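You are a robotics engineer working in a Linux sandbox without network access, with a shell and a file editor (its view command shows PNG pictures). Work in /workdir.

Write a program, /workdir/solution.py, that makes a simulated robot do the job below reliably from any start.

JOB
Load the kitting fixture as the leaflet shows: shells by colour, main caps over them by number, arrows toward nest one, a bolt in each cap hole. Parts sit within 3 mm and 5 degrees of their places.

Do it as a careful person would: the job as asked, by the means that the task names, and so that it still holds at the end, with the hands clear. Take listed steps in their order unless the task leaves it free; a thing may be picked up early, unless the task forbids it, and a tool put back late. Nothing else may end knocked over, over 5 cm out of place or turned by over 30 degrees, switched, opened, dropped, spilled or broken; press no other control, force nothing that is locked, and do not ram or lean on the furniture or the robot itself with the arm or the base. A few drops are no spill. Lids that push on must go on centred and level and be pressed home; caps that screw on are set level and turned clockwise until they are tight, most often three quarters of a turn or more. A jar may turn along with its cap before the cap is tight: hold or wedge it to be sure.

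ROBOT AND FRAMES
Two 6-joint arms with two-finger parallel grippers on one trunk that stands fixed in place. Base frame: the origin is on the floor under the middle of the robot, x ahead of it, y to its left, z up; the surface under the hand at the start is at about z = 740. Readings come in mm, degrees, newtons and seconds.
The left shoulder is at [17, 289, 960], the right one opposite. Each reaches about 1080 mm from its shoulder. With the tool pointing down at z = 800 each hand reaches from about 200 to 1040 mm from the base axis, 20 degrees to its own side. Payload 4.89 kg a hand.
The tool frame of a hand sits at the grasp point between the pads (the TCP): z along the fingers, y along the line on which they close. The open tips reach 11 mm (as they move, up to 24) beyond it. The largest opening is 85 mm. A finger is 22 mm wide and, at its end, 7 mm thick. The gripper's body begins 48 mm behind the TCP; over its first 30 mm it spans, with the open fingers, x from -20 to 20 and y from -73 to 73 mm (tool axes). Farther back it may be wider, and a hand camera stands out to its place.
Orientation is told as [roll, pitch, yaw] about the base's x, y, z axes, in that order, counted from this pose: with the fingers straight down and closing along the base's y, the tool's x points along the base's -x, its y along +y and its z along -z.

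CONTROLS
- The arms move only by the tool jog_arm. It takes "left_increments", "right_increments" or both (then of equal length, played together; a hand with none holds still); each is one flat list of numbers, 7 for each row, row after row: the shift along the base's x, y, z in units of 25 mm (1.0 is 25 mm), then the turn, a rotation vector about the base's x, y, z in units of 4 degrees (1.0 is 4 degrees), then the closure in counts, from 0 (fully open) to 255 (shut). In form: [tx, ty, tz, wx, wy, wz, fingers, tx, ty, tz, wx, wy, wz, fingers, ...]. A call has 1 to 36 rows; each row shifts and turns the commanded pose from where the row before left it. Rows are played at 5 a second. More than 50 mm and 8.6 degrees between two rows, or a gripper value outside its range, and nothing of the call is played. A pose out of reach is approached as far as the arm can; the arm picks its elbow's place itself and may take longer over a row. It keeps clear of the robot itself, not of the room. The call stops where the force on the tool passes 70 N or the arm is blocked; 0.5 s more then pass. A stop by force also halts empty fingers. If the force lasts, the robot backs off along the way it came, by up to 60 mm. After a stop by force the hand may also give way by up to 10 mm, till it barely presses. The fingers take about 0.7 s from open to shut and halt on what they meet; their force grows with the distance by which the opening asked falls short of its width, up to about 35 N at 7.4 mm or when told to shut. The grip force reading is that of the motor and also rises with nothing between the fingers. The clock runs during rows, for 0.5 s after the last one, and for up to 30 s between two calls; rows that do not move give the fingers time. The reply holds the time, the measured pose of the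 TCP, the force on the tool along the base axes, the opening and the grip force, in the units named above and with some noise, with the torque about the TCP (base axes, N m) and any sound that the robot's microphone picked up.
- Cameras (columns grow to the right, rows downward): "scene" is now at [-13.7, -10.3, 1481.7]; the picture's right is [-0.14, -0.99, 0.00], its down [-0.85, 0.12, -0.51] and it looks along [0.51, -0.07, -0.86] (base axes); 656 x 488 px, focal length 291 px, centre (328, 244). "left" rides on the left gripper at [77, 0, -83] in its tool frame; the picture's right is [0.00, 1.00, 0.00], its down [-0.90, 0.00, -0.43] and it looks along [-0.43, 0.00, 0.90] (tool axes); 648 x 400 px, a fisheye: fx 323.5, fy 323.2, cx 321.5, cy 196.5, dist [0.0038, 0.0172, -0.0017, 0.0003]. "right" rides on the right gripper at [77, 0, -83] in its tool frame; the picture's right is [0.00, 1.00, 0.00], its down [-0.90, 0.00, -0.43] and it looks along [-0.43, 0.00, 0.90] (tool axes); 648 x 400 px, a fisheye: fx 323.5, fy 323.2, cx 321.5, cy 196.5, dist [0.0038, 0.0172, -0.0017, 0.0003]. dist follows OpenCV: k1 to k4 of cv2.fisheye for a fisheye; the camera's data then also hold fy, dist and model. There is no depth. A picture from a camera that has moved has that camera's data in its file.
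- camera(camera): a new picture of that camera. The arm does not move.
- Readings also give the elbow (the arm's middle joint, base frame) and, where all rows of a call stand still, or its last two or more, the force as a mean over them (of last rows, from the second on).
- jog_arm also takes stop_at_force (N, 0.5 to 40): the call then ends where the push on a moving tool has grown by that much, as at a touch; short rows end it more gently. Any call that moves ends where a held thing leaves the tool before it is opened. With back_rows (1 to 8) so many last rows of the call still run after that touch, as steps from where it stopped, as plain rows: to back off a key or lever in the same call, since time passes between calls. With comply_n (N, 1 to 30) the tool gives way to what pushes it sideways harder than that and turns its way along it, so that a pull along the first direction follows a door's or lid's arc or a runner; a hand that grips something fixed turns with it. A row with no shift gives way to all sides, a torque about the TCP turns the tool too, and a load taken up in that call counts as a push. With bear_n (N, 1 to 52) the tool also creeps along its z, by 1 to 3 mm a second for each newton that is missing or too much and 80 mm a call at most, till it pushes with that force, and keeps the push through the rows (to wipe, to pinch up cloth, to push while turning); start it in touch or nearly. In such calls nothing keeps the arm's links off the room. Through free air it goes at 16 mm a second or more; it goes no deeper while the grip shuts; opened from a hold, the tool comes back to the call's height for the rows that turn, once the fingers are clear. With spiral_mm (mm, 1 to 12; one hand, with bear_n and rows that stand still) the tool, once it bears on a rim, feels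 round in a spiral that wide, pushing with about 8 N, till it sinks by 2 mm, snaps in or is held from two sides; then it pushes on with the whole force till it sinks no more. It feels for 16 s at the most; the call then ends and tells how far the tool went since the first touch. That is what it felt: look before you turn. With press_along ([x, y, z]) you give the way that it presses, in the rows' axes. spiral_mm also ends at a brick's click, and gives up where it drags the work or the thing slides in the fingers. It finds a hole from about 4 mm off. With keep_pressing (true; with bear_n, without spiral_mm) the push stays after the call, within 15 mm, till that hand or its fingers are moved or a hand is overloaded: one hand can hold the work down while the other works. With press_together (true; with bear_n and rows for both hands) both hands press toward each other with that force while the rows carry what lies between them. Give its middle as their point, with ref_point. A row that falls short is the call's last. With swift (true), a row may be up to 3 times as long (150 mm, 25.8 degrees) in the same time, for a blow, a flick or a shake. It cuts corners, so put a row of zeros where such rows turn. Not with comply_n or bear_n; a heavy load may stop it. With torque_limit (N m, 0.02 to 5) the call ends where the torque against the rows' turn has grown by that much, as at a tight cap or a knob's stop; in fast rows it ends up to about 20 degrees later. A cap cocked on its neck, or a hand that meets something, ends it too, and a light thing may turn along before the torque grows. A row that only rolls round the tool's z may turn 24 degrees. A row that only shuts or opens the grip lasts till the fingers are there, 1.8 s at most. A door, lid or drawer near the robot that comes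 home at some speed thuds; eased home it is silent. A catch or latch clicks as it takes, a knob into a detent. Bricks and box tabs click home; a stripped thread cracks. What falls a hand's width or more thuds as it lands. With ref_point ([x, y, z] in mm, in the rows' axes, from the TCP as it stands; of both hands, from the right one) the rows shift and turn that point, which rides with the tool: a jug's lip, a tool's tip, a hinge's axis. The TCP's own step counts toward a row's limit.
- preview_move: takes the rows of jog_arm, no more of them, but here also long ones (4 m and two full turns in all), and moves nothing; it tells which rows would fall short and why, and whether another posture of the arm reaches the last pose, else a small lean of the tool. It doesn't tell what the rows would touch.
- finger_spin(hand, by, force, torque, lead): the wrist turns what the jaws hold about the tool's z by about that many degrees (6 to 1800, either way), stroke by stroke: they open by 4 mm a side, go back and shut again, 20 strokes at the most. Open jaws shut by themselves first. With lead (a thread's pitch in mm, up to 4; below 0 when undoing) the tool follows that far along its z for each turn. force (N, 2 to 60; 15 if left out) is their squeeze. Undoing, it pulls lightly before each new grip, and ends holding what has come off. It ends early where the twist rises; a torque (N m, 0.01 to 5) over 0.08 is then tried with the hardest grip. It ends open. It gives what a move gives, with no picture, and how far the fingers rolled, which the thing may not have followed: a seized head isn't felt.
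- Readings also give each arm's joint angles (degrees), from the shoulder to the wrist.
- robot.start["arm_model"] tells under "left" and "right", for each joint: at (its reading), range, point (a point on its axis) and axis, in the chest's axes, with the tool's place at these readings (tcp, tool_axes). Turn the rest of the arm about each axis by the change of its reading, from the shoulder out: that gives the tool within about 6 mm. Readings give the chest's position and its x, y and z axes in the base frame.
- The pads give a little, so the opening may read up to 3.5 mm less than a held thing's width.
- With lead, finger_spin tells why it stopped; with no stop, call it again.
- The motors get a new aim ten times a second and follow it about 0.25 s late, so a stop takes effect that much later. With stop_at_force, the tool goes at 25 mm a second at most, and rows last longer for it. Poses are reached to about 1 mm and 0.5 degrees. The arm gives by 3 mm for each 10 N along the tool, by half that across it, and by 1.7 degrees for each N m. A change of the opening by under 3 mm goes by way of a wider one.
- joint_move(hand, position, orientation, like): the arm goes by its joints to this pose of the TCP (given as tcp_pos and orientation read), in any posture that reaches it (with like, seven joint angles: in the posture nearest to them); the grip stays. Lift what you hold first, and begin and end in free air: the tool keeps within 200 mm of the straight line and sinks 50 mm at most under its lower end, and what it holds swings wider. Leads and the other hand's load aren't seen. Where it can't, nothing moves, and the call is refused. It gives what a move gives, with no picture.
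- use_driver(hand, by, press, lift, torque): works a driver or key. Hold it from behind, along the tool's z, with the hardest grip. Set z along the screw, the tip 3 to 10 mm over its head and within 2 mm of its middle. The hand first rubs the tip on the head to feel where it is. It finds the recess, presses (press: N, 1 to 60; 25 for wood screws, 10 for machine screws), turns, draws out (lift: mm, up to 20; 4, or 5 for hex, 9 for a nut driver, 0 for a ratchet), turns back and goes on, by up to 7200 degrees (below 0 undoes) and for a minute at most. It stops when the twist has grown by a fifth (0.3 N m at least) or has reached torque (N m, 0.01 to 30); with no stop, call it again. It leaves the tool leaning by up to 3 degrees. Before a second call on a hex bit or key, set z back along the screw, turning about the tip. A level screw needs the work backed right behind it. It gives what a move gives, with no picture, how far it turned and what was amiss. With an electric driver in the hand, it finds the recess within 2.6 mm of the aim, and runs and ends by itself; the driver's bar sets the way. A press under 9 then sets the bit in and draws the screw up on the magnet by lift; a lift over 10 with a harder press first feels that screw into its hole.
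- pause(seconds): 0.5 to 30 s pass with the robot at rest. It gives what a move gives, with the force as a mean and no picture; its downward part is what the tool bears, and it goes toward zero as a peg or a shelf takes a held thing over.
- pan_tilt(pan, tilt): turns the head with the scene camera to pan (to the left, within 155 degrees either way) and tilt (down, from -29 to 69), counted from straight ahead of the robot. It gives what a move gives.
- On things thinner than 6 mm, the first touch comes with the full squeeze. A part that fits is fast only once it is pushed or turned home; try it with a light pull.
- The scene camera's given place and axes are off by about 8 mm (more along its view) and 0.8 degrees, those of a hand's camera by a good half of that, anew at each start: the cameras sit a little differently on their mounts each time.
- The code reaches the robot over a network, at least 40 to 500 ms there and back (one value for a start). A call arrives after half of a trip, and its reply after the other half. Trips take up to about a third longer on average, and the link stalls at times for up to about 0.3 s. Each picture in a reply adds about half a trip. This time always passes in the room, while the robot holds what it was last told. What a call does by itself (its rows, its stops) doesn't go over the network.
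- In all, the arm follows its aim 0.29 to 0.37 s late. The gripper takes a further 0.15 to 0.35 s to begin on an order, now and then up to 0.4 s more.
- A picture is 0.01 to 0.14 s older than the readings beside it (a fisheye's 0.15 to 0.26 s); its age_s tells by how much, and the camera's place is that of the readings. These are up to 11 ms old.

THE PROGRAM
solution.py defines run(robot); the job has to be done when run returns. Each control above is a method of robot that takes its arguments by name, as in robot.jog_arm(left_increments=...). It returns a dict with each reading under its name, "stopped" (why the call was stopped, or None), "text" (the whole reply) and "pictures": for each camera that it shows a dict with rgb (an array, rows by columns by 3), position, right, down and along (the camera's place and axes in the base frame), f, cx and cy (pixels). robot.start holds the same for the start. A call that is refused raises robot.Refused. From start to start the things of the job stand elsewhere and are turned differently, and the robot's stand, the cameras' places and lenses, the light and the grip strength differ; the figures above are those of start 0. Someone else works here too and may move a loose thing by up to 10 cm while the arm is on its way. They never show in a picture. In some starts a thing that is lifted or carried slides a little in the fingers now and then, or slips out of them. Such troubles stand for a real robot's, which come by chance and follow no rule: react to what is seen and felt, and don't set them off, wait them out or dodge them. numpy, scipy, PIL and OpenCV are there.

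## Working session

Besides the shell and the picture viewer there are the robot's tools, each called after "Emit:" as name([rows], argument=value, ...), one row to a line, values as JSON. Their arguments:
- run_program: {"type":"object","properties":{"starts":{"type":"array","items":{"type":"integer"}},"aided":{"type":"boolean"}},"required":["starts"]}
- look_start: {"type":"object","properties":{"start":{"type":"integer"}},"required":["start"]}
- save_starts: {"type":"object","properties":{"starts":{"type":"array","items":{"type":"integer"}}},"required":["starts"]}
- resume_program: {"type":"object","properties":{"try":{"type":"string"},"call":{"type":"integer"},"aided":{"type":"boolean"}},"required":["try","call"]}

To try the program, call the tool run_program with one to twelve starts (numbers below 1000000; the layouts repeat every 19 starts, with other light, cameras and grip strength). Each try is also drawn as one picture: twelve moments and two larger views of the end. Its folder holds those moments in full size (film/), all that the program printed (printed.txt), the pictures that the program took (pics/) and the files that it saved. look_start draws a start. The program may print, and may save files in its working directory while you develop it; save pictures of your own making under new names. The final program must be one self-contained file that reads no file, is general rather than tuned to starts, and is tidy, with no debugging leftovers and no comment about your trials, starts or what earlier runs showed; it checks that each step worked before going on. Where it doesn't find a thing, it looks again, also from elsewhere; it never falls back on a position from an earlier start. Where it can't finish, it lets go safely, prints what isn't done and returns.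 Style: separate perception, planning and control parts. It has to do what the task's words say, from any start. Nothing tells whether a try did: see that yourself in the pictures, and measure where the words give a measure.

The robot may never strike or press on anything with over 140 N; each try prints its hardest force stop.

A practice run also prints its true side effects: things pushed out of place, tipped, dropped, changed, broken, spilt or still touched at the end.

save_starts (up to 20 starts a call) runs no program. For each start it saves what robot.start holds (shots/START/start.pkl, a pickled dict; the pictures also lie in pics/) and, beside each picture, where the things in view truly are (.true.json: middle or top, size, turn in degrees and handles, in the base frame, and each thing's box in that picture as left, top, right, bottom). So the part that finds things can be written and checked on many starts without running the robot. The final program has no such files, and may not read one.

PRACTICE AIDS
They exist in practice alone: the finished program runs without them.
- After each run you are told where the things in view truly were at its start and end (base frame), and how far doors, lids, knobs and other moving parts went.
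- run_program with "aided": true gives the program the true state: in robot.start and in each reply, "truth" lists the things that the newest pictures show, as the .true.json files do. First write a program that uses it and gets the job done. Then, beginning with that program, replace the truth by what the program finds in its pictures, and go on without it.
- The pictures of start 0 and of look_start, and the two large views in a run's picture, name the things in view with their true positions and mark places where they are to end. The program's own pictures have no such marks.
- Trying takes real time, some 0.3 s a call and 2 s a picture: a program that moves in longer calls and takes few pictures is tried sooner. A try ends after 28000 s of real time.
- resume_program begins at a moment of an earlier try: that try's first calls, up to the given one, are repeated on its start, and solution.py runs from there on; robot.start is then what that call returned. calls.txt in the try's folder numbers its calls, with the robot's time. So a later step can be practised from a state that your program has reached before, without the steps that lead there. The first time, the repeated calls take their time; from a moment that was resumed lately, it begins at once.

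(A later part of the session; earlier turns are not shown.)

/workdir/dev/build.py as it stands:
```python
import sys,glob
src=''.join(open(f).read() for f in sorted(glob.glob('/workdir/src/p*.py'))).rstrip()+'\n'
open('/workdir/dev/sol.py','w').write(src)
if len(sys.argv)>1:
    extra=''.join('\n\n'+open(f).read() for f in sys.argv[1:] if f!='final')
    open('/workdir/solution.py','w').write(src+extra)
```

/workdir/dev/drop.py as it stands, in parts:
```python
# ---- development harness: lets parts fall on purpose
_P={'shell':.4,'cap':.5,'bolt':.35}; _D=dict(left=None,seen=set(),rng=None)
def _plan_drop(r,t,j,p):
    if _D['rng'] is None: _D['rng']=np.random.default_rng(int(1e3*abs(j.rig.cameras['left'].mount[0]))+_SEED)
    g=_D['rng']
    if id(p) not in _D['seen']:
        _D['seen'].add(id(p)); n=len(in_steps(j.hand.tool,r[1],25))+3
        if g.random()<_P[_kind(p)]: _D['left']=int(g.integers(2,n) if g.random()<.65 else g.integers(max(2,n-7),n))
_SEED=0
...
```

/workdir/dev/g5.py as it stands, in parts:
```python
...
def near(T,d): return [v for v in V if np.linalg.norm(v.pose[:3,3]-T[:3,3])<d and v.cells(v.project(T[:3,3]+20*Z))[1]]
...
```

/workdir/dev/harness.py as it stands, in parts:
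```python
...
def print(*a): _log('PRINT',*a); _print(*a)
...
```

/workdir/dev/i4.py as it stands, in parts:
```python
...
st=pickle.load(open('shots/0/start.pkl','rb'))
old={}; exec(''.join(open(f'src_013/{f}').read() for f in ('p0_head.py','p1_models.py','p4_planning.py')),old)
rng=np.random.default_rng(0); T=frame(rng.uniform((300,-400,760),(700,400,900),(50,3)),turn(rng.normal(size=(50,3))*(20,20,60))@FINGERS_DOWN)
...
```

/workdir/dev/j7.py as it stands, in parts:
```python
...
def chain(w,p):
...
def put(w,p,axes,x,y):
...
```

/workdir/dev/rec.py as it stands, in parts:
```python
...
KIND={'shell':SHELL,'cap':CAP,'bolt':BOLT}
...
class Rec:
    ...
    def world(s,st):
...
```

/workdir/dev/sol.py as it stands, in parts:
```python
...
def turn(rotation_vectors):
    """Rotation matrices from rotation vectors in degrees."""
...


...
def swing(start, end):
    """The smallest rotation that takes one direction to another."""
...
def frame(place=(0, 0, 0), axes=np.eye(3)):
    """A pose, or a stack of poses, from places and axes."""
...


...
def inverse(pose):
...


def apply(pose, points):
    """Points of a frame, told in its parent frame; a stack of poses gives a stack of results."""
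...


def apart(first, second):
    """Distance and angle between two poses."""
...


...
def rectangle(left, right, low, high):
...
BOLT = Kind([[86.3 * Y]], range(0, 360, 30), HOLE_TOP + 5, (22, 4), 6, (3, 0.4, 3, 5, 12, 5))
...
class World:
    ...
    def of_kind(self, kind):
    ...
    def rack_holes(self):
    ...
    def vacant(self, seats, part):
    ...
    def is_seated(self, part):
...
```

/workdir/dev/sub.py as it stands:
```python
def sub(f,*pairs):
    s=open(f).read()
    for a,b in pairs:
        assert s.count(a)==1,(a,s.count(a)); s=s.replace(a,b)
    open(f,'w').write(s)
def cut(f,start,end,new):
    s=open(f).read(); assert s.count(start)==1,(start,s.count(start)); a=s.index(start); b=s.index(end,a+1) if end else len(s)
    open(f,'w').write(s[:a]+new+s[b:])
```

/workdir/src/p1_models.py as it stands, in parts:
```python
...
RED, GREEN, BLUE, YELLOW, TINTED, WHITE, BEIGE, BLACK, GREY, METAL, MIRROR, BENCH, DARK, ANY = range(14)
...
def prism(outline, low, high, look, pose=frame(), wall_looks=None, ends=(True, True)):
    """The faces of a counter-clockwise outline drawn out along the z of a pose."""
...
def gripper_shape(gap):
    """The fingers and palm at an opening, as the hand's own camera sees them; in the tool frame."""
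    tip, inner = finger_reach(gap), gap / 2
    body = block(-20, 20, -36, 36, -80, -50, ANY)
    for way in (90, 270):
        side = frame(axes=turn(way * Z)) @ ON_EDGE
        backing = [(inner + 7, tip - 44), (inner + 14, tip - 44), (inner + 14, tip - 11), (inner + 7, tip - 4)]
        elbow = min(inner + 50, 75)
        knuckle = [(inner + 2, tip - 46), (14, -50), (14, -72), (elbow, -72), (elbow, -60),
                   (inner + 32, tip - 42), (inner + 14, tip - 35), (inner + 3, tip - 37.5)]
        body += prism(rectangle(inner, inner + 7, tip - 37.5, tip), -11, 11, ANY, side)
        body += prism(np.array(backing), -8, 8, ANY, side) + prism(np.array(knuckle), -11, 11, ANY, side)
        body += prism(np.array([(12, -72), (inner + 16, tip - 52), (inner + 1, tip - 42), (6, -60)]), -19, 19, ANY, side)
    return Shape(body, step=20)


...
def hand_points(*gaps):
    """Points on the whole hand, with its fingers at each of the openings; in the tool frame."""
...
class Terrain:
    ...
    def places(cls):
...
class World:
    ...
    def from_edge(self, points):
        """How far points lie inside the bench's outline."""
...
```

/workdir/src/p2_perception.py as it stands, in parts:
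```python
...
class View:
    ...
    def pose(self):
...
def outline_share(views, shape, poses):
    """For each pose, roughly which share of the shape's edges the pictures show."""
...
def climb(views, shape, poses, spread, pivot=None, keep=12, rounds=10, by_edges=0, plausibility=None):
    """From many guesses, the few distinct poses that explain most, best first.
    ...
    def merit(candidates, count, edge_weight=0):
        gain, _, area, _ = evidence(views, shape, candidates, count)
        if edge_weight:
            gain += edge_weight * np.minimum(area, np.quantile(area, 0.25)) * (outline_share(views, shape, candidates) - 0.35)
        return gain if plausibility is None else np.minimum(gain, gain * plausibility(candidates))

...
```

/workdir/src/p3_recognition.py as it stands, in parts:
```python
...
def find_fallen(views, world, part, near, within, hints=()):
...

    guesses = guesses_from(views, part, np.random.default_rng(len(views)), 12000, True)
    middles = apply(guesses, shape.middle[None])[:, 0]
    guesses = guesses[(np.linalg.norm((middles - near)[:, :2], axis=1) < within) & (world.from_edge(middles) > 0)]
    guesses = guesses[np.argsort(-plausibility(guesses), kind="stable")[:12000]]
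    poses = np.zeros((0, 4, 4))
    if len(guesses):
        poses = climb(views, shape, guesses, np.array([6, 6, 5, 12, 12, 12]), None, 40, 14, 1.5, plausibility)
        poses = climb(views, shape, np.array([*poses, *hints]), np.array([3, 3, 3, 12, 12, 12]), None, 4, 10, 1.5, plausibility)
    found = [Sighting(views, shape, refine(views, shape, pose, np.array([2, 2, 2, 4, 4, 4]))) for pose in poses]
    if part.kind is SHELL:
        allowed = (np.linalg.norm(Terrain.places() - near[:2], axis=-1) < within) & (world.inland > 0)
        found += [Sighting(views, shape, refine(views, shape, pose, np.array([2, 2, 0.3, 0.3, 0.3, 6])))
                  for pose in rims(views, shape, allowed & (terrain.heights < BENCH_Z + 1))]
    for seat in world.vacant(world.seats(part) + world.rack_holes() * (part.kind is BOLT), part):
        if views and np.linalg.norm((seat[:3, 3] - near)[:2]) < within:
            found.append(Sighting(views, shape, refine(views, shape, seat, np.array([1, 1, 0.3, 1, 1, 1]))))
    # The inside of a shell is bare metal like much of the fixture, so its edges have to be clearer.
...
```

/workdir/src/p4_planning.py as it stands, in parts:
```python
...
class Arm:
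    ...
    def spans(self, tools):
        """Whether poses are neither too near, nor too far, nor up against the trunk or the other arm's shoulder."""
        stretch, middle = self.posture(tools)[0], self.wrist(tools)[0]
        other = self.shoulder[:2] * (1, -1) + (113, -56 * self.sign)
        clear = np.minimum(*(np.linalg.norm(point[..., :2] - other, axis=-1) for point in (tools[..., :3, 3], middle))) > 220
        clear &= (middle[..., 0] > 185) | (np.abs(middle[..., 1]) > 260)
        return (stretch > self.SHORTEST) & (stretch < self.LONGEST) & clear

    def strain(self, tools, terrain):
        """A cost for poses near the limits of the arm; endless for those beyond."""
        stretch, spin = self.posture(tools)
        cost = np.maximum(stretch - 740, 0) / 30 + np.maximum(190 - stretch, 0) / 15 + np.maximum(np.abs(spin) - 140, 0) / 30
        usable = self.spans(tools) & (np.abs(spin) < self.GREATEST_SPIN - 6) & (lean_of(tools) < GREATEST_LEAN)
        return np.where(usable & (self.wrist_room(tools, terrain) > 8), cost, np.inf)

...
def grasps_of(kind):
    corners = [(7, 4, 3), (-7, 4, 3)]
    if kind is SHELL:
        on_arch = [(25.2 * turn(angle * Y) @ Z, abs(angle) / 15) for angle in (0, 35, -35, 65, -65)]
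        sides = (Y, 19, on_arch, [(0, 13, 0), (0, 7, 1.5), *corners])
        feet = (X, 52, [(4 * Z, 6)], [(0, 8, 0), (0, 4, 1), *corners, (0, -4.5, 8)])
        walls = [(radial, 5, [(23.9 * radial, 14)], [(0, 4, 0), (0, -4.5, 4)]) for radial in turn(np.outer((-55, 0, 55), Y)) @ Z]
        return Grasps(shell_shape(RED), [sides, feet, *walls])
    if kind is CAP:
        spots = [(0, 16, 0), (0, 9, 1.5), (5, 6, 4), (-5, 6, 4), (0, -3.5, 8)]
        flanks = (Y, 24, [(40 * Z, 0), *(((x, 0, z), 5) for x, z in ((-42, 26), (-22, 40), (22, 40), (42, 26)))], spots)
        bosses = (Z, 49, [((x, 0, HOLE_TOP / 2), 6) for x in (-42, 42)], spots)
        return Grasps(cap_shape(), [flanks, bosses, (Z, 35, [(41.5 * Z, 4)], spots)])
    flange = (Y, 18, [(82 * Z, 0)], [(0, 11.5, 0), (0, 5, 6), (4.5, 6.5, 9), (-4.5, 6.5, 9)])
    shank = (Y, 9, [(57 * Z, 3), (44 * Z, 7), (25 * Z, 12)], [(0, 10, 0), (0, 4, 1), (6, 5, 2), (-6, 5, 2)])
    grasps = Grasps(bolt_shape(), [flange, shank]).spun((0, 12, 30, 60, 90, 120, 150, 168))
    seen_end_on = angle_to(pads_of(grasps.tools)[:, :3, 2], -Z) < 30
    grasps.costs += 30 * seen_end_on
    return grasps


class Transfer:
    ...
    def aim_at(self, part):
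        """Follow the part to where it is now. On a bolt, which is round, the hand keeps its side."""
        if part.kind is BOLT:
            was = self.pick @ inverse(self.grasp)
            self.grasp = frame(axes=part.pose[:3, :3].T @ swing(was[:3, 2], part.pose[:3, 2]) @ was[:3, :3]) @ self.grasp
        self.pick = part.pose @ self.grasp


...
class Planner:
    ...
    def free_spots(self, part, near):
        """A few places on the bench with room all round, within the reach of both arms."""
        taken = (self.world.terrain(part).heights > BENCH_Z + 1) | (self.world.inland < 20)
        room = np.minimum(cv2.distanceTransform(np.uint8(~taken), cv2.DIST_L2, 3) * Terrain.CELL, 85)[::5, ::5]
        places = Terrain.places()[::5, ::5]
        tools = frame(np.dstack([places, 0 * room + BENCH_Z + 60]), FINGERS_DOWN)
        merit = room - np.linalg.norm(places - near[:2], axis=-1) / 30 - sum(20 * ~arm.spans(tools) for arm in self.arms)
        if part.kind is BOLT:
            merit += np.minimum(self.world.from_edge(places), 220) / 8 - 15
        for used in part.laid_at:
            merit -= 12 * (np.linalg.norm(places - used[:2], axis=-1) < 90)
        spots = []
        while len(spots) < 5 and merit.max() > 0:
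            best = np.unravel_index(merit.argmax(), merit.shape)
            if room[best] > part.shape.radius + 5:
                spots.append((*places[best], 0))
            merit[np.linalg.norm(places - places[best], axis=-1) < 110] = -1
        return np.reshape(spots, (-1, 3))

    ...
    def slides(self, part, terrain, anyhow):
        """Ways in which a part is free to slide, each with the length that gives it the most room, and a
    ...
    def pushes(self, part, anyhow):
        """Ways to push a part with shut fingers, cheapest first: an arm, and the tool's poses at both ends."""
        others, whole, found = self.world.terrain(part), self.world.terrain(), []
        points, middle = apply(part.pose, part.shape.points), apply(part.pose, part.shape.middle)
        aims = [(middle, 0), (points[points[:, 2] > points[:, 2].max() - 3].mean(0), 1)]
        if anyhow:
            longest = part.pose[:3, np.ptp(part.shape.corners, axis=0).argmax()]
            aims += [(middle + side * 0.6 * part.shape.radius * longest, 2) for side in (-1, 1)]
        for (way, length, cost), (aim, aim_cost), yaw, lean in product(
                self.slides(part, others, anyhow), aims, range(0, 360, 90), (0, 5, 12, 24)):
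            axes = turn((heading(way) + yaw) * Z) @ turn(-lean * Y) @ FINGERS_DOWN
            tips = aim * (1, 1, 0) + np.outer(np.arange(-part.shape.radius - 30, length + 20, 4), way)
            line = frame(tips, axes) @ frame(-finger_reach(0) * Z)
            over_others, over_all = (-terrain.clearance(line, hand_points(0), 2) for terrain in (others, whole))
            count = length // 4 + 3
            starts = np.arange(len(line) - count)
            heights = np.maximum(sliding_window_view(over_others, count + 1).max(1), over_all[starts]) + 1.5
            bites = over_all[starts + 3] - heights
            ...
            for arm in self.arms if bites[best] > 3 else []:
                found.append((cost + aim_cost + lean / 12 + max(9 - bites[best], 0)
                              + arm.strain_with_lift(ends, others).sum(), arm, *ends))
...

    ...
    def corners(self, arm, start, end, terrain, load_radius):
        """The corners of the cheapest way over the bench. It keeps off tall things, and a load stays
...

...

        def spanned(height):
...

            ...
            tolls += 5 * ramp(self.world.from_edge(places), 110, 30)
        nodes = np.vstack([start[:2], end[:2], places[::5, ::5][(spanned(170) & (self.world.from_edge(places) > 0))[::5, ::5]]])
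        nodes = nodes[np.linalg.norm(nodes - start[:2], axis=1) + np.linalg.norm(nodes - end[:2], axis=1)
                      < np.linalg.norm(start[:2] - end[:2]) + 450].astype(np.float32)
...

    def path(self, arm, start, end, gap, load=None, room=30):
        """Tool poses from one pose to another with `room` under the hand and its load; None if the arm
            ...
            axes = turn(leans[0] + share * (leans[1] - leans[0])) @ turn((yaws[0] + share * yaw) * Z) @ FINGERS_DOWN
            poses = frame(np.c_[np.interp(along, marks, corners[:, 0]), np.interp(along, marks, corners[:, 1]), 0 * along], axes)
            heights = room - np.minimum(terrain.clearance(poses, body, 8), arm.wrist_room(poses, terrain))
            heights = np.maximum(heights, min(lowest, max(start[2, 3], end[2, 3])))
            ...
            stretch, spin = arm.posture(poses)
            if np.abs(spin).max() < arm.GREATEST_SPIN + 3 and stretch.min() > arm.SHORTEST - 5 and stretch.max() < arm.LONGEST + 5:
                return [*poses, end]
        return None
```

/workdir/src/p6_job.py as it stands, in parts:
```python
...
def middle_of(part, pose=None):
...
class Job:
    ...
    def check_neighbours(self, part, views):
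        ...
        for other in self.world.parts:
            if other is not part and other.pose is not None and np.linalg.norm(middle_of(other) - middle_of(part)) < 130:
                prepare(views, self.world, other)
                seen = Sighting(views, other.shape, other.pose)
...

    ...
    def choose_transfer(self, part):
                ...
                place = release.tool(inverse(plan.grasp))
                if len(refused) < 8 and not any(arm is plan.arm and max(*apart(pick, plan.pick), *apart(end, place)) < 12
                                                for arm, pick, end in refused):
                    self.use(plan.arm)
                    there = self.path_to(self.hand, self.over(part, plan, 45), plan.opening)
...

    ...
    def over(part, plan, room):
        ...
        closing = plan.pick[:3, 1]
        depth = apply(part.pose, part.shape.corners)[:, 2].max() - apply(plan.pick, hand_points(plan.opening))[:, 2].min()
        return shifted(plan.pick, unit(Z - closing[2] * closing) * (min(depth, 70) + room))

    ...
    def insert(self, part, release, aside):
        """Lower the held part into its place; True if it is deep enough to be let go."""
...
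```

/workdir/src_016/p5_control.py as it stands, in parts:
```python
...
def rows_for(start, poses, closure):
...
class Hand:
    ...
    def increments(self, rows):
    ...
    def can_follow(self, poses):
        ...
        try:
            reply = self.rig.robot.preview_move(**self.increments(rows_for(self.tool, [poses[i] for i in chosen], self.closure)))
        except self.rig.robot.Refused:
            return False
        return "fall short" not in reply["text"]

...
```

```bash
cd /workdir; export OMP_NUM_THREADS=1 OPENBLAS_NUM_THREADS=1; cat > /tmp/e11.py <<'EOF'
import sys; sys.path.insert(0,'/workdir/dev')
from sub import *
S='/workdir/src/'
sub(S+'p1_models.py',('''        elbow = min(inner + 50, 75)''','''        elbow = min(inner + 50, 75)'''),
('''        body += prism(np.array([(12, -72), (inner + 16, tip - 52), (inner + 1, tip - 42), (6, -60)]), -19, 19, ANY, side)
''','''        body += prism(np.array(link), -19, 19, ANY, side)
'''),('''        body += prism(rectangle(inner, inner + 7, tip - 37.5, tip)''','''        link = [(12, -72), (inner + 16, tip - 52), (inner + 1, tip - 42), (6, -60)]
        body += prism(rectangle(inner, inner + 7, tip - 37.5, tip)'''))
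sub(S+'p2_perception.py',('''            gain += edge_weight * np.minimum(area, np.quantile(area, 0.25)) * (outline_share(views, shape, candidates) - 0.35)
''','''            size = np.minimum(area, np.quantile(area, 0.25))
            gain += edge_weight * size * (outline_share(views, shape, candidates) - 0.35)
'''))
sub(S+'p3_recognition.py',('''        poses = climb(views, shape, np.array([*poses, *hints]), np.array([3, 3, 3, 12, 12, 12]), None, 4, 10, 1.5, plausibility)
''','''        poses = np.array([*poses, *hints])
        poses = climb(views, shape, poses, np.array([3, 3, 3, 12, 12, 12]), None, 4, 10, 1.5, plausibility)
'''))
sub(S+'p4_planning.py',('''        clear = np.minimum(*(np.linalg.norm(point[..., :2] - other, axis=-1) for point in (tools[..., :3, 3], middle))) > 220
''','''        clear = (np.linalg.norm(np.array([tools[..., :2, 3], middle[..., :2]]) - other, axis=-1) > 220).all(0)
'''),('''        cost = np.maximum(stretch - 740, 0) / 30 + np.maximum(190 - stretch, 0) / 15 + np.maximum(np.abs(spin) - 140, 0) / 30
''','''        cost = np.maximum(stretch - 740, 0) / 30 + np.maximum(190 - stretch, 0) / 15
        cost += np.maximum(np.abs(spin) - 140, 0) / 30
'''),('''        walls = [(radial, 5, [(23.9 * radial, 14)], [(0, 4, 0), (0, -4.5, 4)]) for radial in turn(np.outer((-55, 0, 55), Y)) @ Z]
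''','''        radials = turn(np.outer((-55, 0, 55), Y)) @ Z
        walls = [(radial, 5, [(23.9 * radial, 14)], [(0, 4, 0), (0, -4.5, 4)]) for radial in radials]
'''),('''            self.grasp = frame(axes=part.pose[:3, :3].T @ swing(was[:3, 2], part.pose[:3, 2]) @ was[:3, :3]) @ self.grasp
''','''            aligned = swing(was[:3, 2], part.pose[:3, 2]) @ was[:3, :3]
            self.grasp = frame(axes=part.pose[:3, :3].T @ aligned) @ self.grasp
'''),('''        merit = room - np.linalg.norm(places - near[:2], axis=-1) / 30 - sum(20 * ~arm.spans(tools) for arm in self.arms)
''','''        merit = room - np.linalg.norm(places - near[:2], axis=-1) / 30
        merit -= sum(20 * ~arm.spans(tools) for arm in self.arms)
'''),('''        nodes = np.vstack([start[:2], end[:2], places[::5, ::5][(spanned(170) & (self.world.from_edge(places) > 0))[::5, ::5]]])
''','''        passable = spanned(170) & (self.world.from_edge(places) > 0)
        nodes = np.vstack([start[:2], end[:2], places[::5, ::5][passable[::5, ::5]]])
'''),('''            poses = frame(np.c_[np.interp(along, marks, corners[:, 0]), np.interp(along, marks, corners[:, 1]), 0 * along], axes)
''','''            xs, ys = (np.interp(along, marks, values) for values in corners.T)
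            poses = frame(np.c_[xs, ys, 0 * along], axes)
'''),('''            if np.abs(spin).max() < arm.GREATEST_SPIN + 3 and stretch.min() > arm.SHORTEST - 5 and stretch.max() < arm.LONGEST + 5:
''','''            within_reach = stretch.min() > arm.SHORTEST - 5 and stretch.max() < arm.LONGEST + 5
            if within_reach and np.abs(spin).max() < arm.GREATEST_SPIN + 3:
'''))
sub(S+'p5_control.py',('''        try:
            reply = self.rig.robot.preview_move(**self.increments(rows_for(self.tool, [poses[i] for i in chosen], self.closure)))
''','''        rows = rows_for(self.tool, [poses[i] for i in chosen], self.closure)
        try:
            reply = self.rig.robot.preview_move(**self.increments(rows))
'''))
sub(S+'p6_job.py',('''            if other is not part and other.pose is not None and np.linalg.norm(middle_of(other) - middle_of(part)) < 130:
''','''            if other is part or other.pose is None:
                continue
            if np.linalg.norm(middle_of(other) - middle_of(part)) < 130:
'''),('''                if len(refused) < 8 and not any(arm is plan.arm and max(*apart(pick, plan.pick), *apart(end, place)) < 12
                                                for arm, pick, end in refused):
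''','''                known = any(arm is plan.arm and max(*apart(pick, plan.pick), *apart(end, place)) < 12
                            for arm, pick, end in refused)
                if len(refused) < 8 and not known:
'''),('''        depth = apply(part.pose, part.shape.corners)[:, 2].max() - apply(plan.pick, hand_points(plan.opening))[:, 2].min()
''','''        top = apply(part.pose, part.shape.corners)[:, 2].max()
        depth = top - apply(plan.pick, hand_points(plan.opening))[:, 2].min()
'''))
s=open('dev/build.py').read().replace("src=''.join(open(f).read() for f in sorted(glob.glob('/workdir/src/p*.py'))).rstrip()+'\\n'","src='\\n\\n\\n'.join(open(f).read().strip() for f in sorted(glob.glob('/workdir/src/p*.py')))+'\\n'")
open('dev/build.py','w').write(s)
EOF
python /tmp/e11.py; python dev/build.py;  awk 'length>120{print FILENAME":"FNR": "length}' src/*.py; cat dev/j6.py | head -30; timeout 300 python dev/j7.py 016_start24 2>&1 | cut -c1-220
```

```text
# offline: random resting poses near things; does a chain of transfers reach the seat?
from rec import *
import time
st=pickle.load(open('shots/0/start.pkl','rb'))
def world_at(run,vid,F=None):
    r=Rec(run); return r.world(r.views[vid][6])
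def chain(w,p,verbose=False):
    arms=[Arm(s,st) for s in ('left','right')]; pl=Planner(w,arms); steps=[]
    for k in range(6):
        got=None
        for gi,opts in enumerate(pl.transfers(p,{a.side:a.parked for a in arms},arms[0])):
            for plan,rel in islice(opts,40):
                if pl.path(plan.arm,plan.pick,shifted(rel.tool(inverse(plan.grasp)),70*Z),(int(plan.width),)): got=plan,rel; break
            if got: break
        if not got: steps.append('NONE'); return steps
        plan,rel=got; p.attempts+=1
        p.pose=settled(p,rel.seat); u=p.pose[2,:3]; m=apply(inverse(w.fixture),apply(p.pose,p.shape.middle))
        steps.append('%s w%d l%d>%d %s(%d,%d)'%(plan.arm.side[0],plan.width,lean_of(plan.pick),lean_of(rel.tool(inverse(plan.grasp))),'xyz'[np.abs(u).argmax()],m[0],m[1]))
        if w.is_seated(p): return steps
    return steps+['LOOP']
if __name__=='__main__':
  rng=np.random.default_rng(int(sys.argv[3]) if len(sys.argv)>3 else 0); kind=KIND[sys.argv[1]]
  runs=['014_start%d'%i for i in (1,2,4,6,7,8)]+['013_start0','013_start3','013_start5']
  for run in runs:
    r=Rec(run)
    for k in range(int(sys.argv[2])):
        ids=[i for i,v in r.views.items() if v[8] and KIND[v[6]['parts'][v[8][0]][0]] is kind and sum(q[2] is None for q in v[6]['parts'])==1]
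        if not ids: continue
        v=r.views[rng.choice(ids)]; w=r.world(v[6]); p=w.parts[v[8][0]]; ter=w.terrain(p)
        while True:
start24 bolt channel early z762 | PUSH l d=[-136.   -0.] z16 l0 n48 1+0s | l w9 l3>3 x(-53,341) | l w9 l41>45 z(43,185) 8s
start24 bolt channel late z762 | NONE 1+2s 3s
start24 bolt channel late rev z762 | NONE 1+1s 3s
start24 bolt channel side z762 | NONE 1+2s 3s
start24 bolt plate near edge z748 | PUSH r d=[-30.  12.] z16 l0 n209 1+1s | l w9 l41>45 z(43,-186) 4s
start24 bolt plate far edge z748 | PUSH l d=[24. 59.] z16 l4 n20 1+0s | l w9 l41>45 z(43,-186) 3s
start24 bolt on plate far z762 | PUSH r d=[ -9. -22.] z17 l12 n25 1+2s | NONE 1+1s 6s
start24 bolt on plate near z762 | PUSH l d=[-25.  59.] z30 l0 n23 1+1s | l w9 l42>45 z(43,-186) 4s
start24 bolt gap z748 | PUSH r d=[160.   0.] z2 l0 n140 1+1s | r w9 l3>3 x(-63,341) | l w9 l41>45 z(43,-186) 5s
start24 bolt end z762 | PUSH l d=[-136.   -0.] z23 l4 n21 2+1s | l w9 l48>45 z(43,-186) 5s
start24 shell channel up z767 | l w19 l0>0 z(0,0) 1s
start24 shell channel back z767 | l w52 l44>45 y(-183,-8) | l w52 l45>45 z(-183,-8) | l w19 l0>0 z(0,0) 5s
start24 shell channel side z764 | l w52 l0>0 y(-183,-8) | l w52 l45>45 z(-183,-8) | l w19 l0>0 z(0,0) 4s
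start24 shell gap up z753 | r w52 l0>0 z(-183,-48) | l w19 l0>0 z(0,0) 2s
start24 shell gap back z753 | l w52 l45>45 y(-183,-48) | l w52 l45>44 z(-183,-48) | l w19 l0>0 z(0,0) 5s
start24 shell gap side z750 | r w52 l0>0 y(-183,-48) | l w52 l45>45 z(-183,-48) | l w19 l0>0 z(0,0) 4s
start24 shell near z750 | l w52 l0>0 y(-183,-8) | l w52 l45>45 z(-183,-8) | l w19 l0>0 z(0,0) 4s
start24 shell on plate z764 | l w52 l0>0 y(-183,-8) | l w52 l45>45 z(-183,-8) | l w19 l0>0 z(0,0) 4s
start24 cap channel up z783 | PUSH l d=[-152.   -0.] z23 l0 n128 2+0s | l w24 l0>0 z(0,92) 3s
start24 cap channel back z785 | PUSH l d=[-152.   -0.] z46 l0 n126 1+0s | l w24 l32>45 x(-183,41) | l w24 l44>45 z(0,92) 5s
start24 cap channel lean z797 | PUSH l d=[-152.   -0.] z38 l0 n240 1+0s | l w24 l24>0 z(0,92) 3s
start24 cap gap up z769 | PUSH r d=[-144.   -0.] z9 l0 n220 2+1s | l w24 l0>0 z(0,92) 3s
start24 cap gap lean z773 | l w49 l33>15 y(-184,-208) | l w35 l45>45 x(-184,-178) | r w24 l44>45 z(0,92) 4s
start24 cap near flat z752 | l w49 l0>0 y(-183,1) | l w49 l45>44 x(-183,-28) | l w24 l45>45 z(0,92) 4s
start24 cap far flat z752 | l w35 l0>0 y(46,341) | l w35 l45>45 x(46,341) | l w24 l44>45 z(0,92) 3s
```

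```bash
cd /workdir; export OMP_NUM_THREADS=1 OPENBLAS_NUM_THREADS=1; cat > dev/j8.py <<'EOF'
# offline: bolts in channels, with make_room
from j7 import *
r=Rec(sys.argv[1])
def held(kind,k):
    ids=[i for i,v in r.views.items() if v[8] and KIND[v[6]['parts'][v[8][0]][0]] is kind and sum(q[2] is None for q in v[6]['parts'])==1]
    v=r.views[ids[int(k*(len(ids)-1))]]; w=r.world(v[6]); return w,w.parts[v[8][0]]
B=turn(86.3*Y); Rz=lambda a:turn(a*Z)
for name,k,axes,x,y in [('late',1,B,0,46.5),('late rev',1,Rz(180)@B,-10,-46.5),('side',1,B,10,139.5-8),('mid',.6,B,0,-139.5),('mid2',.6,Rz(180)@B,25,46.5),('plate far',.5,Rz(90)@B,79,20),('plate far2',1,Rz(-90)@B,80,-100),('plate near',1,Rz(-90)@B,-80,-100),('across',1,Rz(90)@B,0,46.5),('across2',.8,Rz(70)@B,-20,-46.5)]:
    w,p=held(BOLT,k); p.pose=put(w,p,axes,x,y); out=[]
    for n in range(7):
        s=chain(w,p); out+=s
        if not s[-1].startswith('NONE'): break
        d={b:np.linalg.norm((middle_of(b)-middle_of(p))[:2]) for b in w.of_kind(BOLT) if w.is_seated(b)}
        b=min(d,key=d.get,default=None)
        if b is None or d[b]>120: out.append('NO ROOM'); break
        out.append('ROOM %s'%apply(inverse(w.fixture),middle_of(b))[:2].round()); b.pose=w.vacant(w.rack_holes(),b)[0]
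    print(name,sum(w.is_seated(b) for b in w.of_kind(BOLT)),'|',' | '.join(out),flush=True)
EOF
(python dev/j8.py 016_start24 > /tmp/a.txt 2>&1 & python dev/j8.py 015_start13 > /tmp/b.txt 2>&1; wait); cat /tmp/a.txt /tmp/b.txt
```

```text
late 9 | NONE 1+2s | ROOM [43. 93.] | PUSH l d=[120.   0.] z29 l0 n4 1+0s | l w18 l3>3 x(46,341) | l w9 l41>45 z(43,92)
late rev 9 | NONE 2+1s | ROOM [-43.  -0.] | PUSH l d=[-128.   -0.] z29 l0 n6 1+0s | l w18 l41>45 z(-42,0)
side 5 | NONE 1+2s | ROOM [43. 93.] | NONE 1+2s | ROOM [ 44. 186.] | NONE 1+2s | ROOM [-43.  93.] | NONE 1+2s | ROOM [-42. 186.] | NONE 1+2s | NO ROOM
mid 6 | NONE 1+2s | ROOM [ 43. -93.] | PUSH l d=[-136.   -0.] z24 l4 n20 1+0s | l w9 l3>3 x(-53,341) | l w9 l41>45 z(42,-93)
mid2 7 | PUSH l d=[-160.   -0.] z30 l0 n8 1+0s | l w18 l41>45 z(-43,92)
plate far 1 | PUSH r d=[ -9. -22.] z17 l12 n25 1+2s | NONE 1+2s | ROOM [43. -1.] | NONE 1+2s | ROOM [ 43. -93.] | NONE 1+2s | ROOM [44. 93.] | NONE 1+1s | NO ROOM
plate far2 10 | r w18 l12>12 x(46,341) | r w18 l41>45 z(-42,-186)
plate near 10 | PUSH l d=[-24.  -0.] z24 l4 n12 1+1s | l w9 l42>45 z(-42,-186)
across 10 | l w9 l41>45 z(-42,-186)
across2 8 | l w9 l41>45 z(-42,0)
Traceback (most recent call last):
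  File "/workdir/dev/j8.py", line 9, in <module>
    w,p=held(BOLT,k); p.pose=put(w,p,axes,x,y); out=[]
        ~~~~^^^^^^^^
  File "/workdir/dev/j8.py", line 6, in held
    v=r.views[ids[int(k*(len(ids)-1))]]; w=r.world(v[6]); return w,w.parts[v[8][0]]
              ~~~^^^^^^^^^^^^^^^^^^^^^
IndexError: list index out of range
```

```bash
cd /workdir; export OMP_NUM_THREADS=1 OPENBLAS_NUM_THREADS=1; cat > /tmp/e12.py <<'EOF'
import sys; sys.path.insert(0,'/workdir/dev')
from sub import *
sub('/workdir/src/p4_planning.py',('''        for (way, length, cost), (aim, aim_cost), yaw, lean in product(
                self.slides(part, others, anyhow), aims, range(0, 360, 90), (0, 5, 12, 24)):
''','''        for (way, length, cost), (aim, aim_cost), aside, yaw, lean in product(
                self.slides(part, others, anyhow), aims, (0, 6, -6), range(0, 360, 90), (0, 5, 12, 24)):
'''),('''            tips = aim * (1, 1, 0) + np.outer(np.arange(-part.shape.radius - 30, length + 20, 4), way)
            line = frame(tips, axes)''','''            tips = np.outer(np.arange(-part.shape.radius - 30, length + 20, 4), way) + aside * np.cross(Z, way)
            line = frame(tips + aim * (1, 1, 0), axes)'''),
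('''cost + aim_cost + lean / 12 + max''','''cost + aim_cost + abs(aside) / 3 + lean / 12 + max'''))
EOF
python /tmp/e12.py; python dev/build.py; (python dev/j8.py 016_start24 > /tmp/a.txt 2>&1 & python dev/j8.py 016_start20 > /tmp/b.txt 2>&1; wait); cat /tmp/a.txt /tmp/b.txt
```

```text
late 9 | NONE 1+5s | ROOM [43. 93.] | PUSH l d=[120.   0.] z29 l0 n6 1+1s | l w18 l3>3 x(46,341) | l w9 l41>45 z(43,92)
late rev 9 | NONE 1+5s | ROOM [-43.  -0.] | PUSH l d=[-128.   -0.] z29 l0 n8 1+1s | l w18 l41>45 z(-42,0)
side 9 | NONE 1+5s | ROOM [43. 93.] | PUSH l d=[120.   0.] z29 l0 n6 1+1s | l w18 l3>3 x(46,341) | l w9 l41>45 z(43,92)
mid 6 | NONE 1+5s | ROOM [ 43. -93.] | PUSH l d=[-136.   -0.] z24 l4 n22 1+1s | l w9 l3>3 x(-53,341) | l w9 l41>45 z(42,-93)
mid2 7 | PUSH l d=[-160.   -0.] z30 l0 n8 1+1s | l w18 l41>45 z(-43,92)
plate far 5 | PUSH r d=[21. 52.] z30 l11 n26 2+1s | PUSH l d=[ 25. -59.] z16 l4 n42 1+1s | l w9 l11>11 x(46,341) | r w9 l41>45 z(43,-186)
plate far2 10 | r w18 l12>12 x(46,341) | r w18 l41>45 z(-42,-186)
plate near 10 | PUSH l d=[-24.  -0.] z24 l4 n52 2+1s | l w9 l42>45 z(-42,-186)
across 10 | l w9 l41>45 z(-42,-186)
across2 8 | l w9 l41>45 z(-42,0)
late 8 | NONE 1+5s | ROOM [-42.  92.] | NONE 1+5s | ROOM [44. 93.] | PUSH l d=[-136.    0.] z24 l4 n22 1+1s | l w9 l3>3 x(-54,341) | l w9 l41>45 z(43,93)
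late rev 9 | NONE 1+5s | ROOM [-43.  -2.] | PUSH l d=[-128.    0.] z29 l0 n8 1+1s | l w18 l41>45 z(-43,0)
side 9 | NONE 1+5s | ROOM [44. 93.] | PUSH l d=[72. -0.] z29 l0 n6 1+1s | l w18 l3>3 x(25,341) | l w9 l41>45 z(43,93)
mid 6 | NONE 1+5s | ROOM [ 43. -95.] | PUSH l d=[-136.    0.] z24 l4 n22 1+1s | l w9 l3>3 x(-54,341) | l w9 l41>45 z(43,-93)
mid2 7 | PUSH l d=[-160.    0.] z30 l0 n8 2+1s | l w18 l41>45 z(-42,93)
plate far 7 | PUSH l d=[44. 18.] z28 l0 n24 2+1s | l w9 l3>3 x(25,341) | r w18 l41>45 z(-42,93)
plate far2 10 | l w18 l12>12 x(25,341) | l w9 l41>45 z(-42,-185)
plate near 10 | PUSH l d=[-24.   0.] z24 l4 n47 1+1s | l w9 l42>45 z(-42,-185)
across 10 | l w9 l41>45 z(-42,-185)
across2 9 | l w9 l42>44 z(-169,-317) | l w18 l0>0 z(-42,-93)
```

```bash
cd /workdir; sed -i "s/_P={'shell':.4,'cap':.5,'bolt':.35}/_P={'shell':.3,'cap':.2,'bolt':.2}/; s/if g.random()<.65 else/if g.random()<(.3 if p.kind is BOLT else .65) else/" dev/drop.py; rm -rf src_017; cp -r src src_017; python dev/build.py dev/harness.py dev/drop.py; python -c "
import ast;ast.parse(open('solution.py').read())"; grep -n "TIME_LIMIT" solution.py; df -h /workdir | tail -1; free -m
```

```text
1887:    TIME_LIMIT = 3000
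2403:        if self.rig.readings["clock"] > self.TIME_LIMIT:
2524:Job.TIME_LIMIT=2300
/dev/vda        252G  8.2G   73G  11% /
               total        used        free      shared  buff/cache   available
Mem:            3987         367        3099          13         746        3619
Swap:              0           0           0
```

Emit:
run_program(starts=[27,28,29,30,31,32], aided=true)

```text
start 27: the program ran to its end; ended at 1508 s after 849 calls; force stops 0; side effects: none; picture: runs/017_start27/film.png
truly, at the start (base frame, mm): blue bearing shell middle [316.0, 205.0, 753.0], turned 121.0 degrees; main cap middle [416.0, 310.0, 769.0], turned 0.0 degrees; flange bolt middle [365.0, -317.0, 794.0], turned -90.0 degrees; flange bolt middle [420.0, -317.0, 794.0], turned -73.0 degrees; red bearing shell middle [334.0, -81.0, 753.0], turned 45.0 degrees; main cap middle [619.0, 316.0, 769.0], turned -5.0 degrees; flange bolt middle [475.0, -317.0, 794.0], turned -56.0 degrees; flange bolt middle [530.0, -317.0, 794.0], turned -39.0 degrees; green bearing shell middle [357.0, 109.0, 753.0], turned -28.0 degrees; main cap middle [715.0, 412.0, 769.0], turned -150.0 degrees; flange bolt middle [585.0, -317.0, 794.0], turned -22.0 degrees; flange bolt middle [365.0, -373.0, 794.0], turned -5.0 degrees; red bearing shell middle [399.0, 8.0, 753.0], turned 25.0 degrees; main cap middle [339.0, 327.0, 769.0], turned 133.0 degrees; flange bolt middle [420.0, -373.0, 794.0], turned 12.0 degrees; flange bolt middle [475.0, -373.0, 794.0], turned 29.0 degrees
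truly, at the end (base frame, mm): main cap middle [535.0, 186.0, 803.0], turned -90.0 degrees; flange bolt middle [579.0, 186.0, 820.0], turned -29.0 degrees; flange bolt middle [578.0, 94.0, 820.0], turned -40.0 degrees; main cap middle [536.0, 94.0, 803.0], turned -90.0 degrees; flange bolt middle [579.0, -1.0, 820.0], turned -20.0 degrees; flange bolt middle [578.0, -93.0, 820.0], turned -40.0 degrees; main cap middle [536.0, -1.0, 803.0], turned -90.0 degrees; flange bolt middle [578.0, -186.0, 820.0], turned 11.0 degrees; flange bolt middle [492.0, 185.0, 820.0], turned 53.0 degrees; main cap middle [535.0, -93.0, 803.0], turned -90.0 degrees; flange bolt middle [493.0, 93.0, 820.0], turned 71.0 degrees; flange bolt middle [492.0, -1.0, 820.0], turned 86.0 degrees; yellow bearing shell middle [535.0, -186.0, 787.0], turned 90.0 degrees; main cap middle [535.0, -187.0, 803.0], turned -90.0 degrees; flange bolt middle [492.0, -94.0, 820.0], turned 79.0 degrees; flange bolt middle [492.0, -186.0, 820.0], turned 90.0 degrees
red shell: it slipped out of the fingers
yellow shell: it is not where it was
cap 5: it slipped out of the fingers
cap 5: it slipped out of the fingers
cap 3: it slipped out of the fingers
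The fixture is loaded.
clock 1507.7 calls 849 pics 215 cpu 307

start 28: the program ran to its end; ended at 2331 s after 1218 calls; force stops 1, the hardest at 70 N; side effects: kit bolt7 on the floor; picture: runs/017_start28/film.png
truly, at the start (base frame, mm): blue bearing shell middle [501.0, 35.0, 753.0], turned -80.0 degrees; main cap middle [511.0, 175.0, 769.0], turned 176.0 degrees; flange bolt middle [465.0, -367.0, 794.0], turned -90.0 degrees; flange bolt middle [520.0, -367.0, 794.0], turned -73.0 degrees; red bearing shell middle [465.0, -199.0, 753.0], turned -124.0 degrees; main cap middle [566.0, 300.0, 769.0], turned -6.0 degrees; flange bolt middle [575.0, -367.0, 794.0], turned -56.0 degrees; flange bolt middle [630.0, -367.0, 794.0], turned -39.0 degrees; green bearing shell middle [426.0, 86.0, 753.0], turned 158.0 degrees; main cap middle [764.0, 272.0, 769.0], turned 123.0 degrees; flange bolt middle [685.0, -367.0, 794.0], turned -22.0 degrees; flange bolt middle [465.0, -423.0, 794.0], turned -5.0 degrees; red bearing shell middle [496.0, -31.0, 753.0], turned 13.0 degrees; main cap middle [427.0, 182.0, 769.0], turned 143.0 degrees; flange bolt middle [520.0, -423.0, 794.0], turned 12.0 degrees; flange bolt middle [575.0, -423.0, 794.0], turned 29.0 degrees
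truly, at the end (base frame, mm): blue bearing shell middle [635.0, 137.0, 787.0], turned -90.0 degrees; main cap middle [634.0, 136.0, 803.0], turned -89.0 degrees; flange bolt middle [678.0, 138.0, 820.0], turned -59.0 degrees; flange bolt middle [678.0, 42.0, 820.0], turned -50.0 degrees; main cap middle [635.0, 43.0, 803.0], turned -90.0 degrees; flange bolt middle [677.0, -49.0, 820.0], turned -30.0 degrees; flange bolt middle [575.0, -367.0, 794.0], turned -41.0 degrees; green bearing shell middle [635.0, -50.0, 787.0], turned 90.0 degrees; main cap middle [635.0, -50.0, 803.0], turned -90.0 degrees; flange bolt middle [465.0, -368.0, 794.0], turned -98.0 degrees; flange bolt middle [590.0, 136.0, 820.0], turned 57.0 degrees; red bearing shell middle [635.0, 44.0, 787.0], turned 90.0 degrees; main cap middle [636.0, -143.0, 803.0], turned -90.0 degrees; flange bolt middle [592.0, 43.0, 820.0], turned 59.0 degrees; yellow bearing shell middle [635.0, -235.0, 787.0], turned -89.0 degrees; main cap middle [635.0, -235.0, 803.0], turned -90.0 degrees
yellow shell: it slipped out of the fingers
yellow shell: it slipped out of the fingers
yellow shell: the right arm stopped: stopped in row 3 (right hand): the force on the tool passed its limit at 70 N (the readings are from after the stop); the commanded pose is now the measured one
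cap 2: it slipped out of the fingers
bolt: it slipped out of the fingers
bolt: it slipped out of the fingers
bolt: no way to grip it was found
bolt: it was not found
bolt: it slipped out of the fingers
Stopped: the job takes too long
Not in place: bolt, bolt, bolt, bolt
clock 2330.8 calls 1218 pics 312 cpu 496

start 29: the program ran to its end; ended at 2320 s after 1087 calls; force stops 0; side effects: none; picture: runs/017_start29/film.png
truly, at the start (base frame, mm): blue bearing shell middle [343.0, 247.0, 753.0], turned 8.0 degrees; main cap middle [342.0, 435.0, 769.0], turned -74.0 degrees; flange bolt middle [365.0, -217.0, 794.0], turned -90.0 degrees; flange bolt middle [420.0, -217.0, 794.0], turned -73.0 degrees; red bearing shell middle [352.0, -83.0, 753.0], turned -151.0 degrees; main cap middle [729.0, 472.0, 769.0], turned 66.0 degrees; flange bolt middle [475.0, -217.0, 794.0], turned -56.0 degrees; flange bolt middle [530.0, -217.0, 794.0], turned -39.0 degrees; green bearing shell middle [396.0, 178.0, 753.0], turned -98.0 degrees; main cap middle [603.0, 353.0, 769.0], turned 76.0 degrees; flange bolt middle [585.0, -217.0, 794.0], turned -22.0 degrees; flange bolt middle [365.0, -273.0, 794.0], turned -5.0 degrees; red bearing shell middle [380.0, 82.0, 753.0], turned 73.0 degrees; main cap middle [374.0, 334.0, 769.0], turned 52.0 degrees; flange bolt middle [420.0, -273.0, 794.0], turned 12.0 degrees; flange bolt middle [475.0, -273.0, 794.0], turned 29.0 degrees
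truly, at the end (base frame, mm): main cap middle [535.0, 285.0, 803.0], turned -90.0 degrees; flange bolt middle [577.0, 284.0, 820.0], turned -31.0 degrees; flange bolt middle [578.0, 193.0, 820.0], turned -43.0 degrees; red bearing shell middle [535.0, 8.0, 787.0], turned -90.0 degrees; main cap middle [536.0, 193.0, 803.0], turned -90.0 degrees; flange bolt middle [578.0, 100.0, 820.0], turned -21.0 degrees; flange bolt middle [579.0, 7.0, 820.0], turned -69.0 degrees; main cap middle [536.0, 100.0, 803.0], turned -90.0 degrees; flange bolt middle [578.0, -85.0, 820.0], turned 2.0 degrees; flange bolt middle [492.0, 285.0, 820.0], turned 20.0 degrees; main cap middle [535.0, 7.0, 803.0], turned -90.0 degrees; flange bolt middle [492.0, 194.0, 820.0], turned 75.0 degrees; flange bolt middle [492.0, 100.0, 820.0], turned 51.0 degrees; yellow bearing shell middle [535.0, -85.0, 787.0], turned 90.0 degrees; main cap middle [536.0, -85.0, 803.0], turned -90.0 degrees; flange bolt middle [469.0, -362.0, 748.0], turned -74.0 degrees
red shell: it slipped out of the fingers
red shell: it is not where it was
green shell: it slipped out of the fingers
yellow shell: it slipped out of the fingers
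cap 5: it slipped out of the fingers
cap 4: it slipped out of the fingers
cap 2: it slipped out of the fingers
bolt: it slipped out of the fingers
bolt: it slipped out of the fingers
bolt: it slipped out of the fingers
Stopped: the job takes too long
Not in place: bolt, bolt
clock 2319.8 calls 1087 pics 272 cpu 422

start 30: the program ran to its end; ended at 2325 s after 1097 calls; force stops 0; side effects: none; picture: runs/017_start30/film.png
truly, at the start (base frame, mm): blue bearing shell middle [463.0, -4.0, 753.0], turned -88.0 degrees; main cap middle [525.0, 279.0, 769.0], turned 9.0 degrees; flange bolt middle [465.0, -367.0, 794.0], turned -90.0 degrees; flange bolt middle [520.0, -367.0, 794.0], turned -73.0 degrees; red bearing shell middle [488.0, -266.0, 753.0], turned 58.0 degrees; main cap middle [677.0, 260.0, 769.0], turned 160.0 degrees; flange bolt middle [575.0, -367.0, 794.0], turned -56.0 degrees; flange bolt middle [630.0, -367.0, 794.0], turned -39.0 degrees; green bearing shell middle [458.0, 109.0, 753.0], turned -119.0 degrees; main cap middle [704.0, 418.0, 769.0], turned -10.0 degrees; flange bolt middle [685.0, -367.0, 794.0], turned -22.0 degrees; flange bolt middle [465.0, -423.0, 794.0], turned -5.0 degrees; red bearing shell middle [488.0, -100.0, 753.0], turned 17.0 degrees; main cap middle [433.0, 370.0, 769.0], turned -138.0 degrees; flange bolt middle [520.0, -423.0, 794.0], turned 12.0 degrees; flange bolt middle [575.0, -423.0, 794.0], turned 29.0 degrees
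truly, at the end (base frame, mm): main cap middle [635.0, 137.0, 803.0], turned -90.0 degrees; flange bolt middle [678.0, 137.0, 820.0], turned -60.0 degrees; flange bolt middle [677.0, 43.0, 820.0], turned -79.0 degrees; red bearing shell middle [635.0, -143.0, 787.0], turned 90.0 degrees; main cap middle [635.0, 43.0, 803.0], turned -90.0 degrees; flange bolt middle [677.0, -49.0, 820.0], turned -131.0 degrees; flange bolt middle [752.0, -251.0, 786.0], turned -25.0 degrees; green bearing shell middle [635.0, -50.0, 787.0], turned -90.0 degrees; main cap middle [634.0, -50.0, 803.0], turned -90.0 degrees; flange bolt middle [678.0, -142.0, 820.0], turned 10.0 degrees; flange bolt middle [679.0, -235.0, 820.0], turned 21.0 degrees; main cap middle [635.0, -143.0, 803.0], turned -90.0 degrees; flange bolt middle [591.0, 138.0, 820.0], turned 49.0 degrees; flange bolt middle [591.0, 42.0, 820.0], turned 52.0 degrees; main cap middle [635.0, -236.0, 803.0], turned -90.0 degrees; flange bolt middle [590.0, -50.0, 820.0], turned 78.0 degrees
blue shell: it slipped out of the fingers
blue shell: the left arm stopped: out of reach
blue shell: it slipped out of the fingers
bolt: it slipped out of the fingers
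bolt: it slipped out of the fingers
bolt: it was not found
Stopped: the job takes too long
Not in place: bolt
clock 2324.7 calls 1097 pics 284 cpu 424

start 31: the program ran to its end; ended at 1291 s after 700 calls; force stops 0; side effects: none; picture: runs/017_start31/film.png
truly, at the start (base frame, mm): blue bearing shell middle [472.0, -3.0, 753.0], turned 1.0 degrees; main cap middle [454.0, 452.0, 769.0], turned -15.0 degrees; flange bolt middle [415.0, -217.0, 794.0], turned -90.0 degrees; flange bolt middle [470.0, -217.0, 794.0], turned -73.0 degrees; red bearing shell middle [458.0, -95.0, 753.0], turned -129.0 degrees; main cap middle [602.0, 460.0, 769.0], turned -13.0 degrees; flange bolt middle [525.0, -217.0, 794.0], turned -56.0 degrees; flange bolt middle [580.0, -217.0, 794.0], turned -39.0 degrees; green bearing shell middle [376.0, 213.0, 753.0], turned 28.0 degrees; main cap middle [793.0, 458.0, 769.0], turned 55.0 degrees; flange bolt middle [635.0, -217.0, 794.0], turned -22.0 degrees; flange bolt middle [415.0, -273.0, 794.0], turned -5.0 degrees; red bearing shell middle [366.0, 93.0, 753.0], turned 149.0 degrees; main cap middle [345.0, 413.0, 769.0], turned -176.0 degrees; flange bolt middle [470.0, -273.0, 794.0], turned 12.0 degrees; flange bolt middle [525.0, -273.0, 794.0], turned 29.0 degrees
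truly, at the end (base frame, mm): main cap middle [585.0, 286.0, 803.0], turned -90.0 degrees; flange bolt middle [627.0, 286.0, 820.0], turned -29.0 degrees; flange bolt middle [628.0, 193.0, 820.0], turned -51.0 degrees; red bearing shell middle [585.0, 7.0, 787.0], turned -90.0 degrees; main cap middle [586.0, 193.0, 803.0], turned -90.0 degrees; flange bolt middle [628.0, 7.0, 820.0], turned -120.0 degrees; flange bolt middle [629.0, 101.0, 820.0], turned -10.0 degrees; green bearing shell middle [585.0, 100.0, 787.0], turned 90.0 degrees; main cap middle [586.0, 101.0, 803.0], turned -90.0 degrees; flange bolt middle [629.0, -86.0, 820.0], turned 10.0 degrees; flange bolt middle [542.0, 194.0, 820.0], turned 32.0 degrees; red bearing shell middle [585.0, 192.0, 787.0], turned 90.0 degrees; main cap middle [584.0, 6.0, 803.0], turned -90.0 degrees; flange bolt middle [542.0, 101.0, 820.0], turned 43.0 degrees; flange bolt middle [541.0, 7.0, 820.0], turned 60.0 degrees; yellow bearing shell middle [585.0, -87.0, 787.0], turned -90.0 degrees
yellow shell: it slipped out of the fingers
bolt: it slipped out of the fingers
bolt: it slipped out of the fingers
The fixture is loaded.
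clock 1291.1 calls 700 pics 179 cpu 254

start 32: the program ran to its end; ended at 1900 s after 1057 calls; force stops 0; side effects: none; picture: runs/017_start32/film.png
truly, at the start (base frame, mm): blue bearing shell middle [319.0, 48.0, 753.0], turned 60.0 degrees; main cap middle [391.0, 207.0, 769.0], turned -87.0 degrees; flange bolt middle [365.0, -367.0, 794.0], turned -90.0 degrees; flange bolt middle [420.0, -367.0, 794.0], turned -73.0 degrees; red bearing shell middle [394.0, -286.0, 753.0], turned 23.0 degrees; main cap middle [599.0, 335.0, 769.0], turned -36.0 degrees; flange bolt middle [475.0, -367.0, 794.0], turned -56.0 degrees; flange bolt middle [530.0, -367.0, 794.0], turned -39.0 degrees; green bearing shell middle [392.0, 123.0, 753.0], turned -146.0 degrees; main cap middle [719.0, 204.0, 769.0], turned -93.0 degrees; flange bolt middle [585.0, -367.0, 794.0], turned -22.0 degrees; flange bolt middle [365.0, -423.0, 794.0], turned -5.0 degrees; red bearing shell middle [385.0, -73.0, 753.0], turned -122.0 degrees; main cap middle [398.0, 322.0, 769.0], turned -1.0 degrees; flange bolt middle [420.0, -423.0, 794.0], turned 12.0 degrees; flange bolt middle [475.0, -423.0, 794.0], turned 29.0 degrees
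truly, at the end (base frame, mm): blue bearing shell middle [535.0, 137.0, 787.0], turned -90.0 degrees; main cap middle [536.0, 136.0, 803.0], turned -90.0 degrees; flange bolt middle [578.0, 135.0, 820.0], turned -70.0 degrees; flange bolt middle [579.0, 43.0, 820.0], turned -41.0 degrees; red bearing shell middle [535.0, 43.0, 787.0], turned 90.0 degrees; main cap middle [535.0, 43.0, 803.0], turned -90.0 degrees; flange bolt middle [577.0, -51.0, 820.0], turned -29.0 degrees; flange bolt middle [577.0, -236.0, 820.0], turned -8.0 degrees; main cap middle [535.0, -50.0, 803.0], turned -90.0 degrees; flange bolt middle [492.0, 135.0, 820.0], turned 10.0 degrees; flange bolt middle [491.0, 43.0, 820.0], turned 59.0 degrees; main cap middle [535.0, -143.0, 803.0], turned -90.0 degrees; flange bolt middle [492.0, -50.0, 820.0], turned 71.0 degrees; flange bolt middle [491.0, -236.0, 820.0], turned 60.0 degrees; main cap middle [535.0, -236.0, 803.0], turned -90.0 degrees; flange bolt middle [577.0, -144.0, 820.0], turned 69.0 degrees
blue shell: it slipped out of the fingers
red shell: it slipped out of the fingers
red shell: the fingers did not get hold of it
red shell: the right arm stopped: out of reach
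red shell: the right arm stopped: out of reach
green shell: it slipped out of the fingers
bolt: it slipped out of the fingers
The fixture is loaded.
clock 1899.7 calls 1057 pics 263 cpu 377
```

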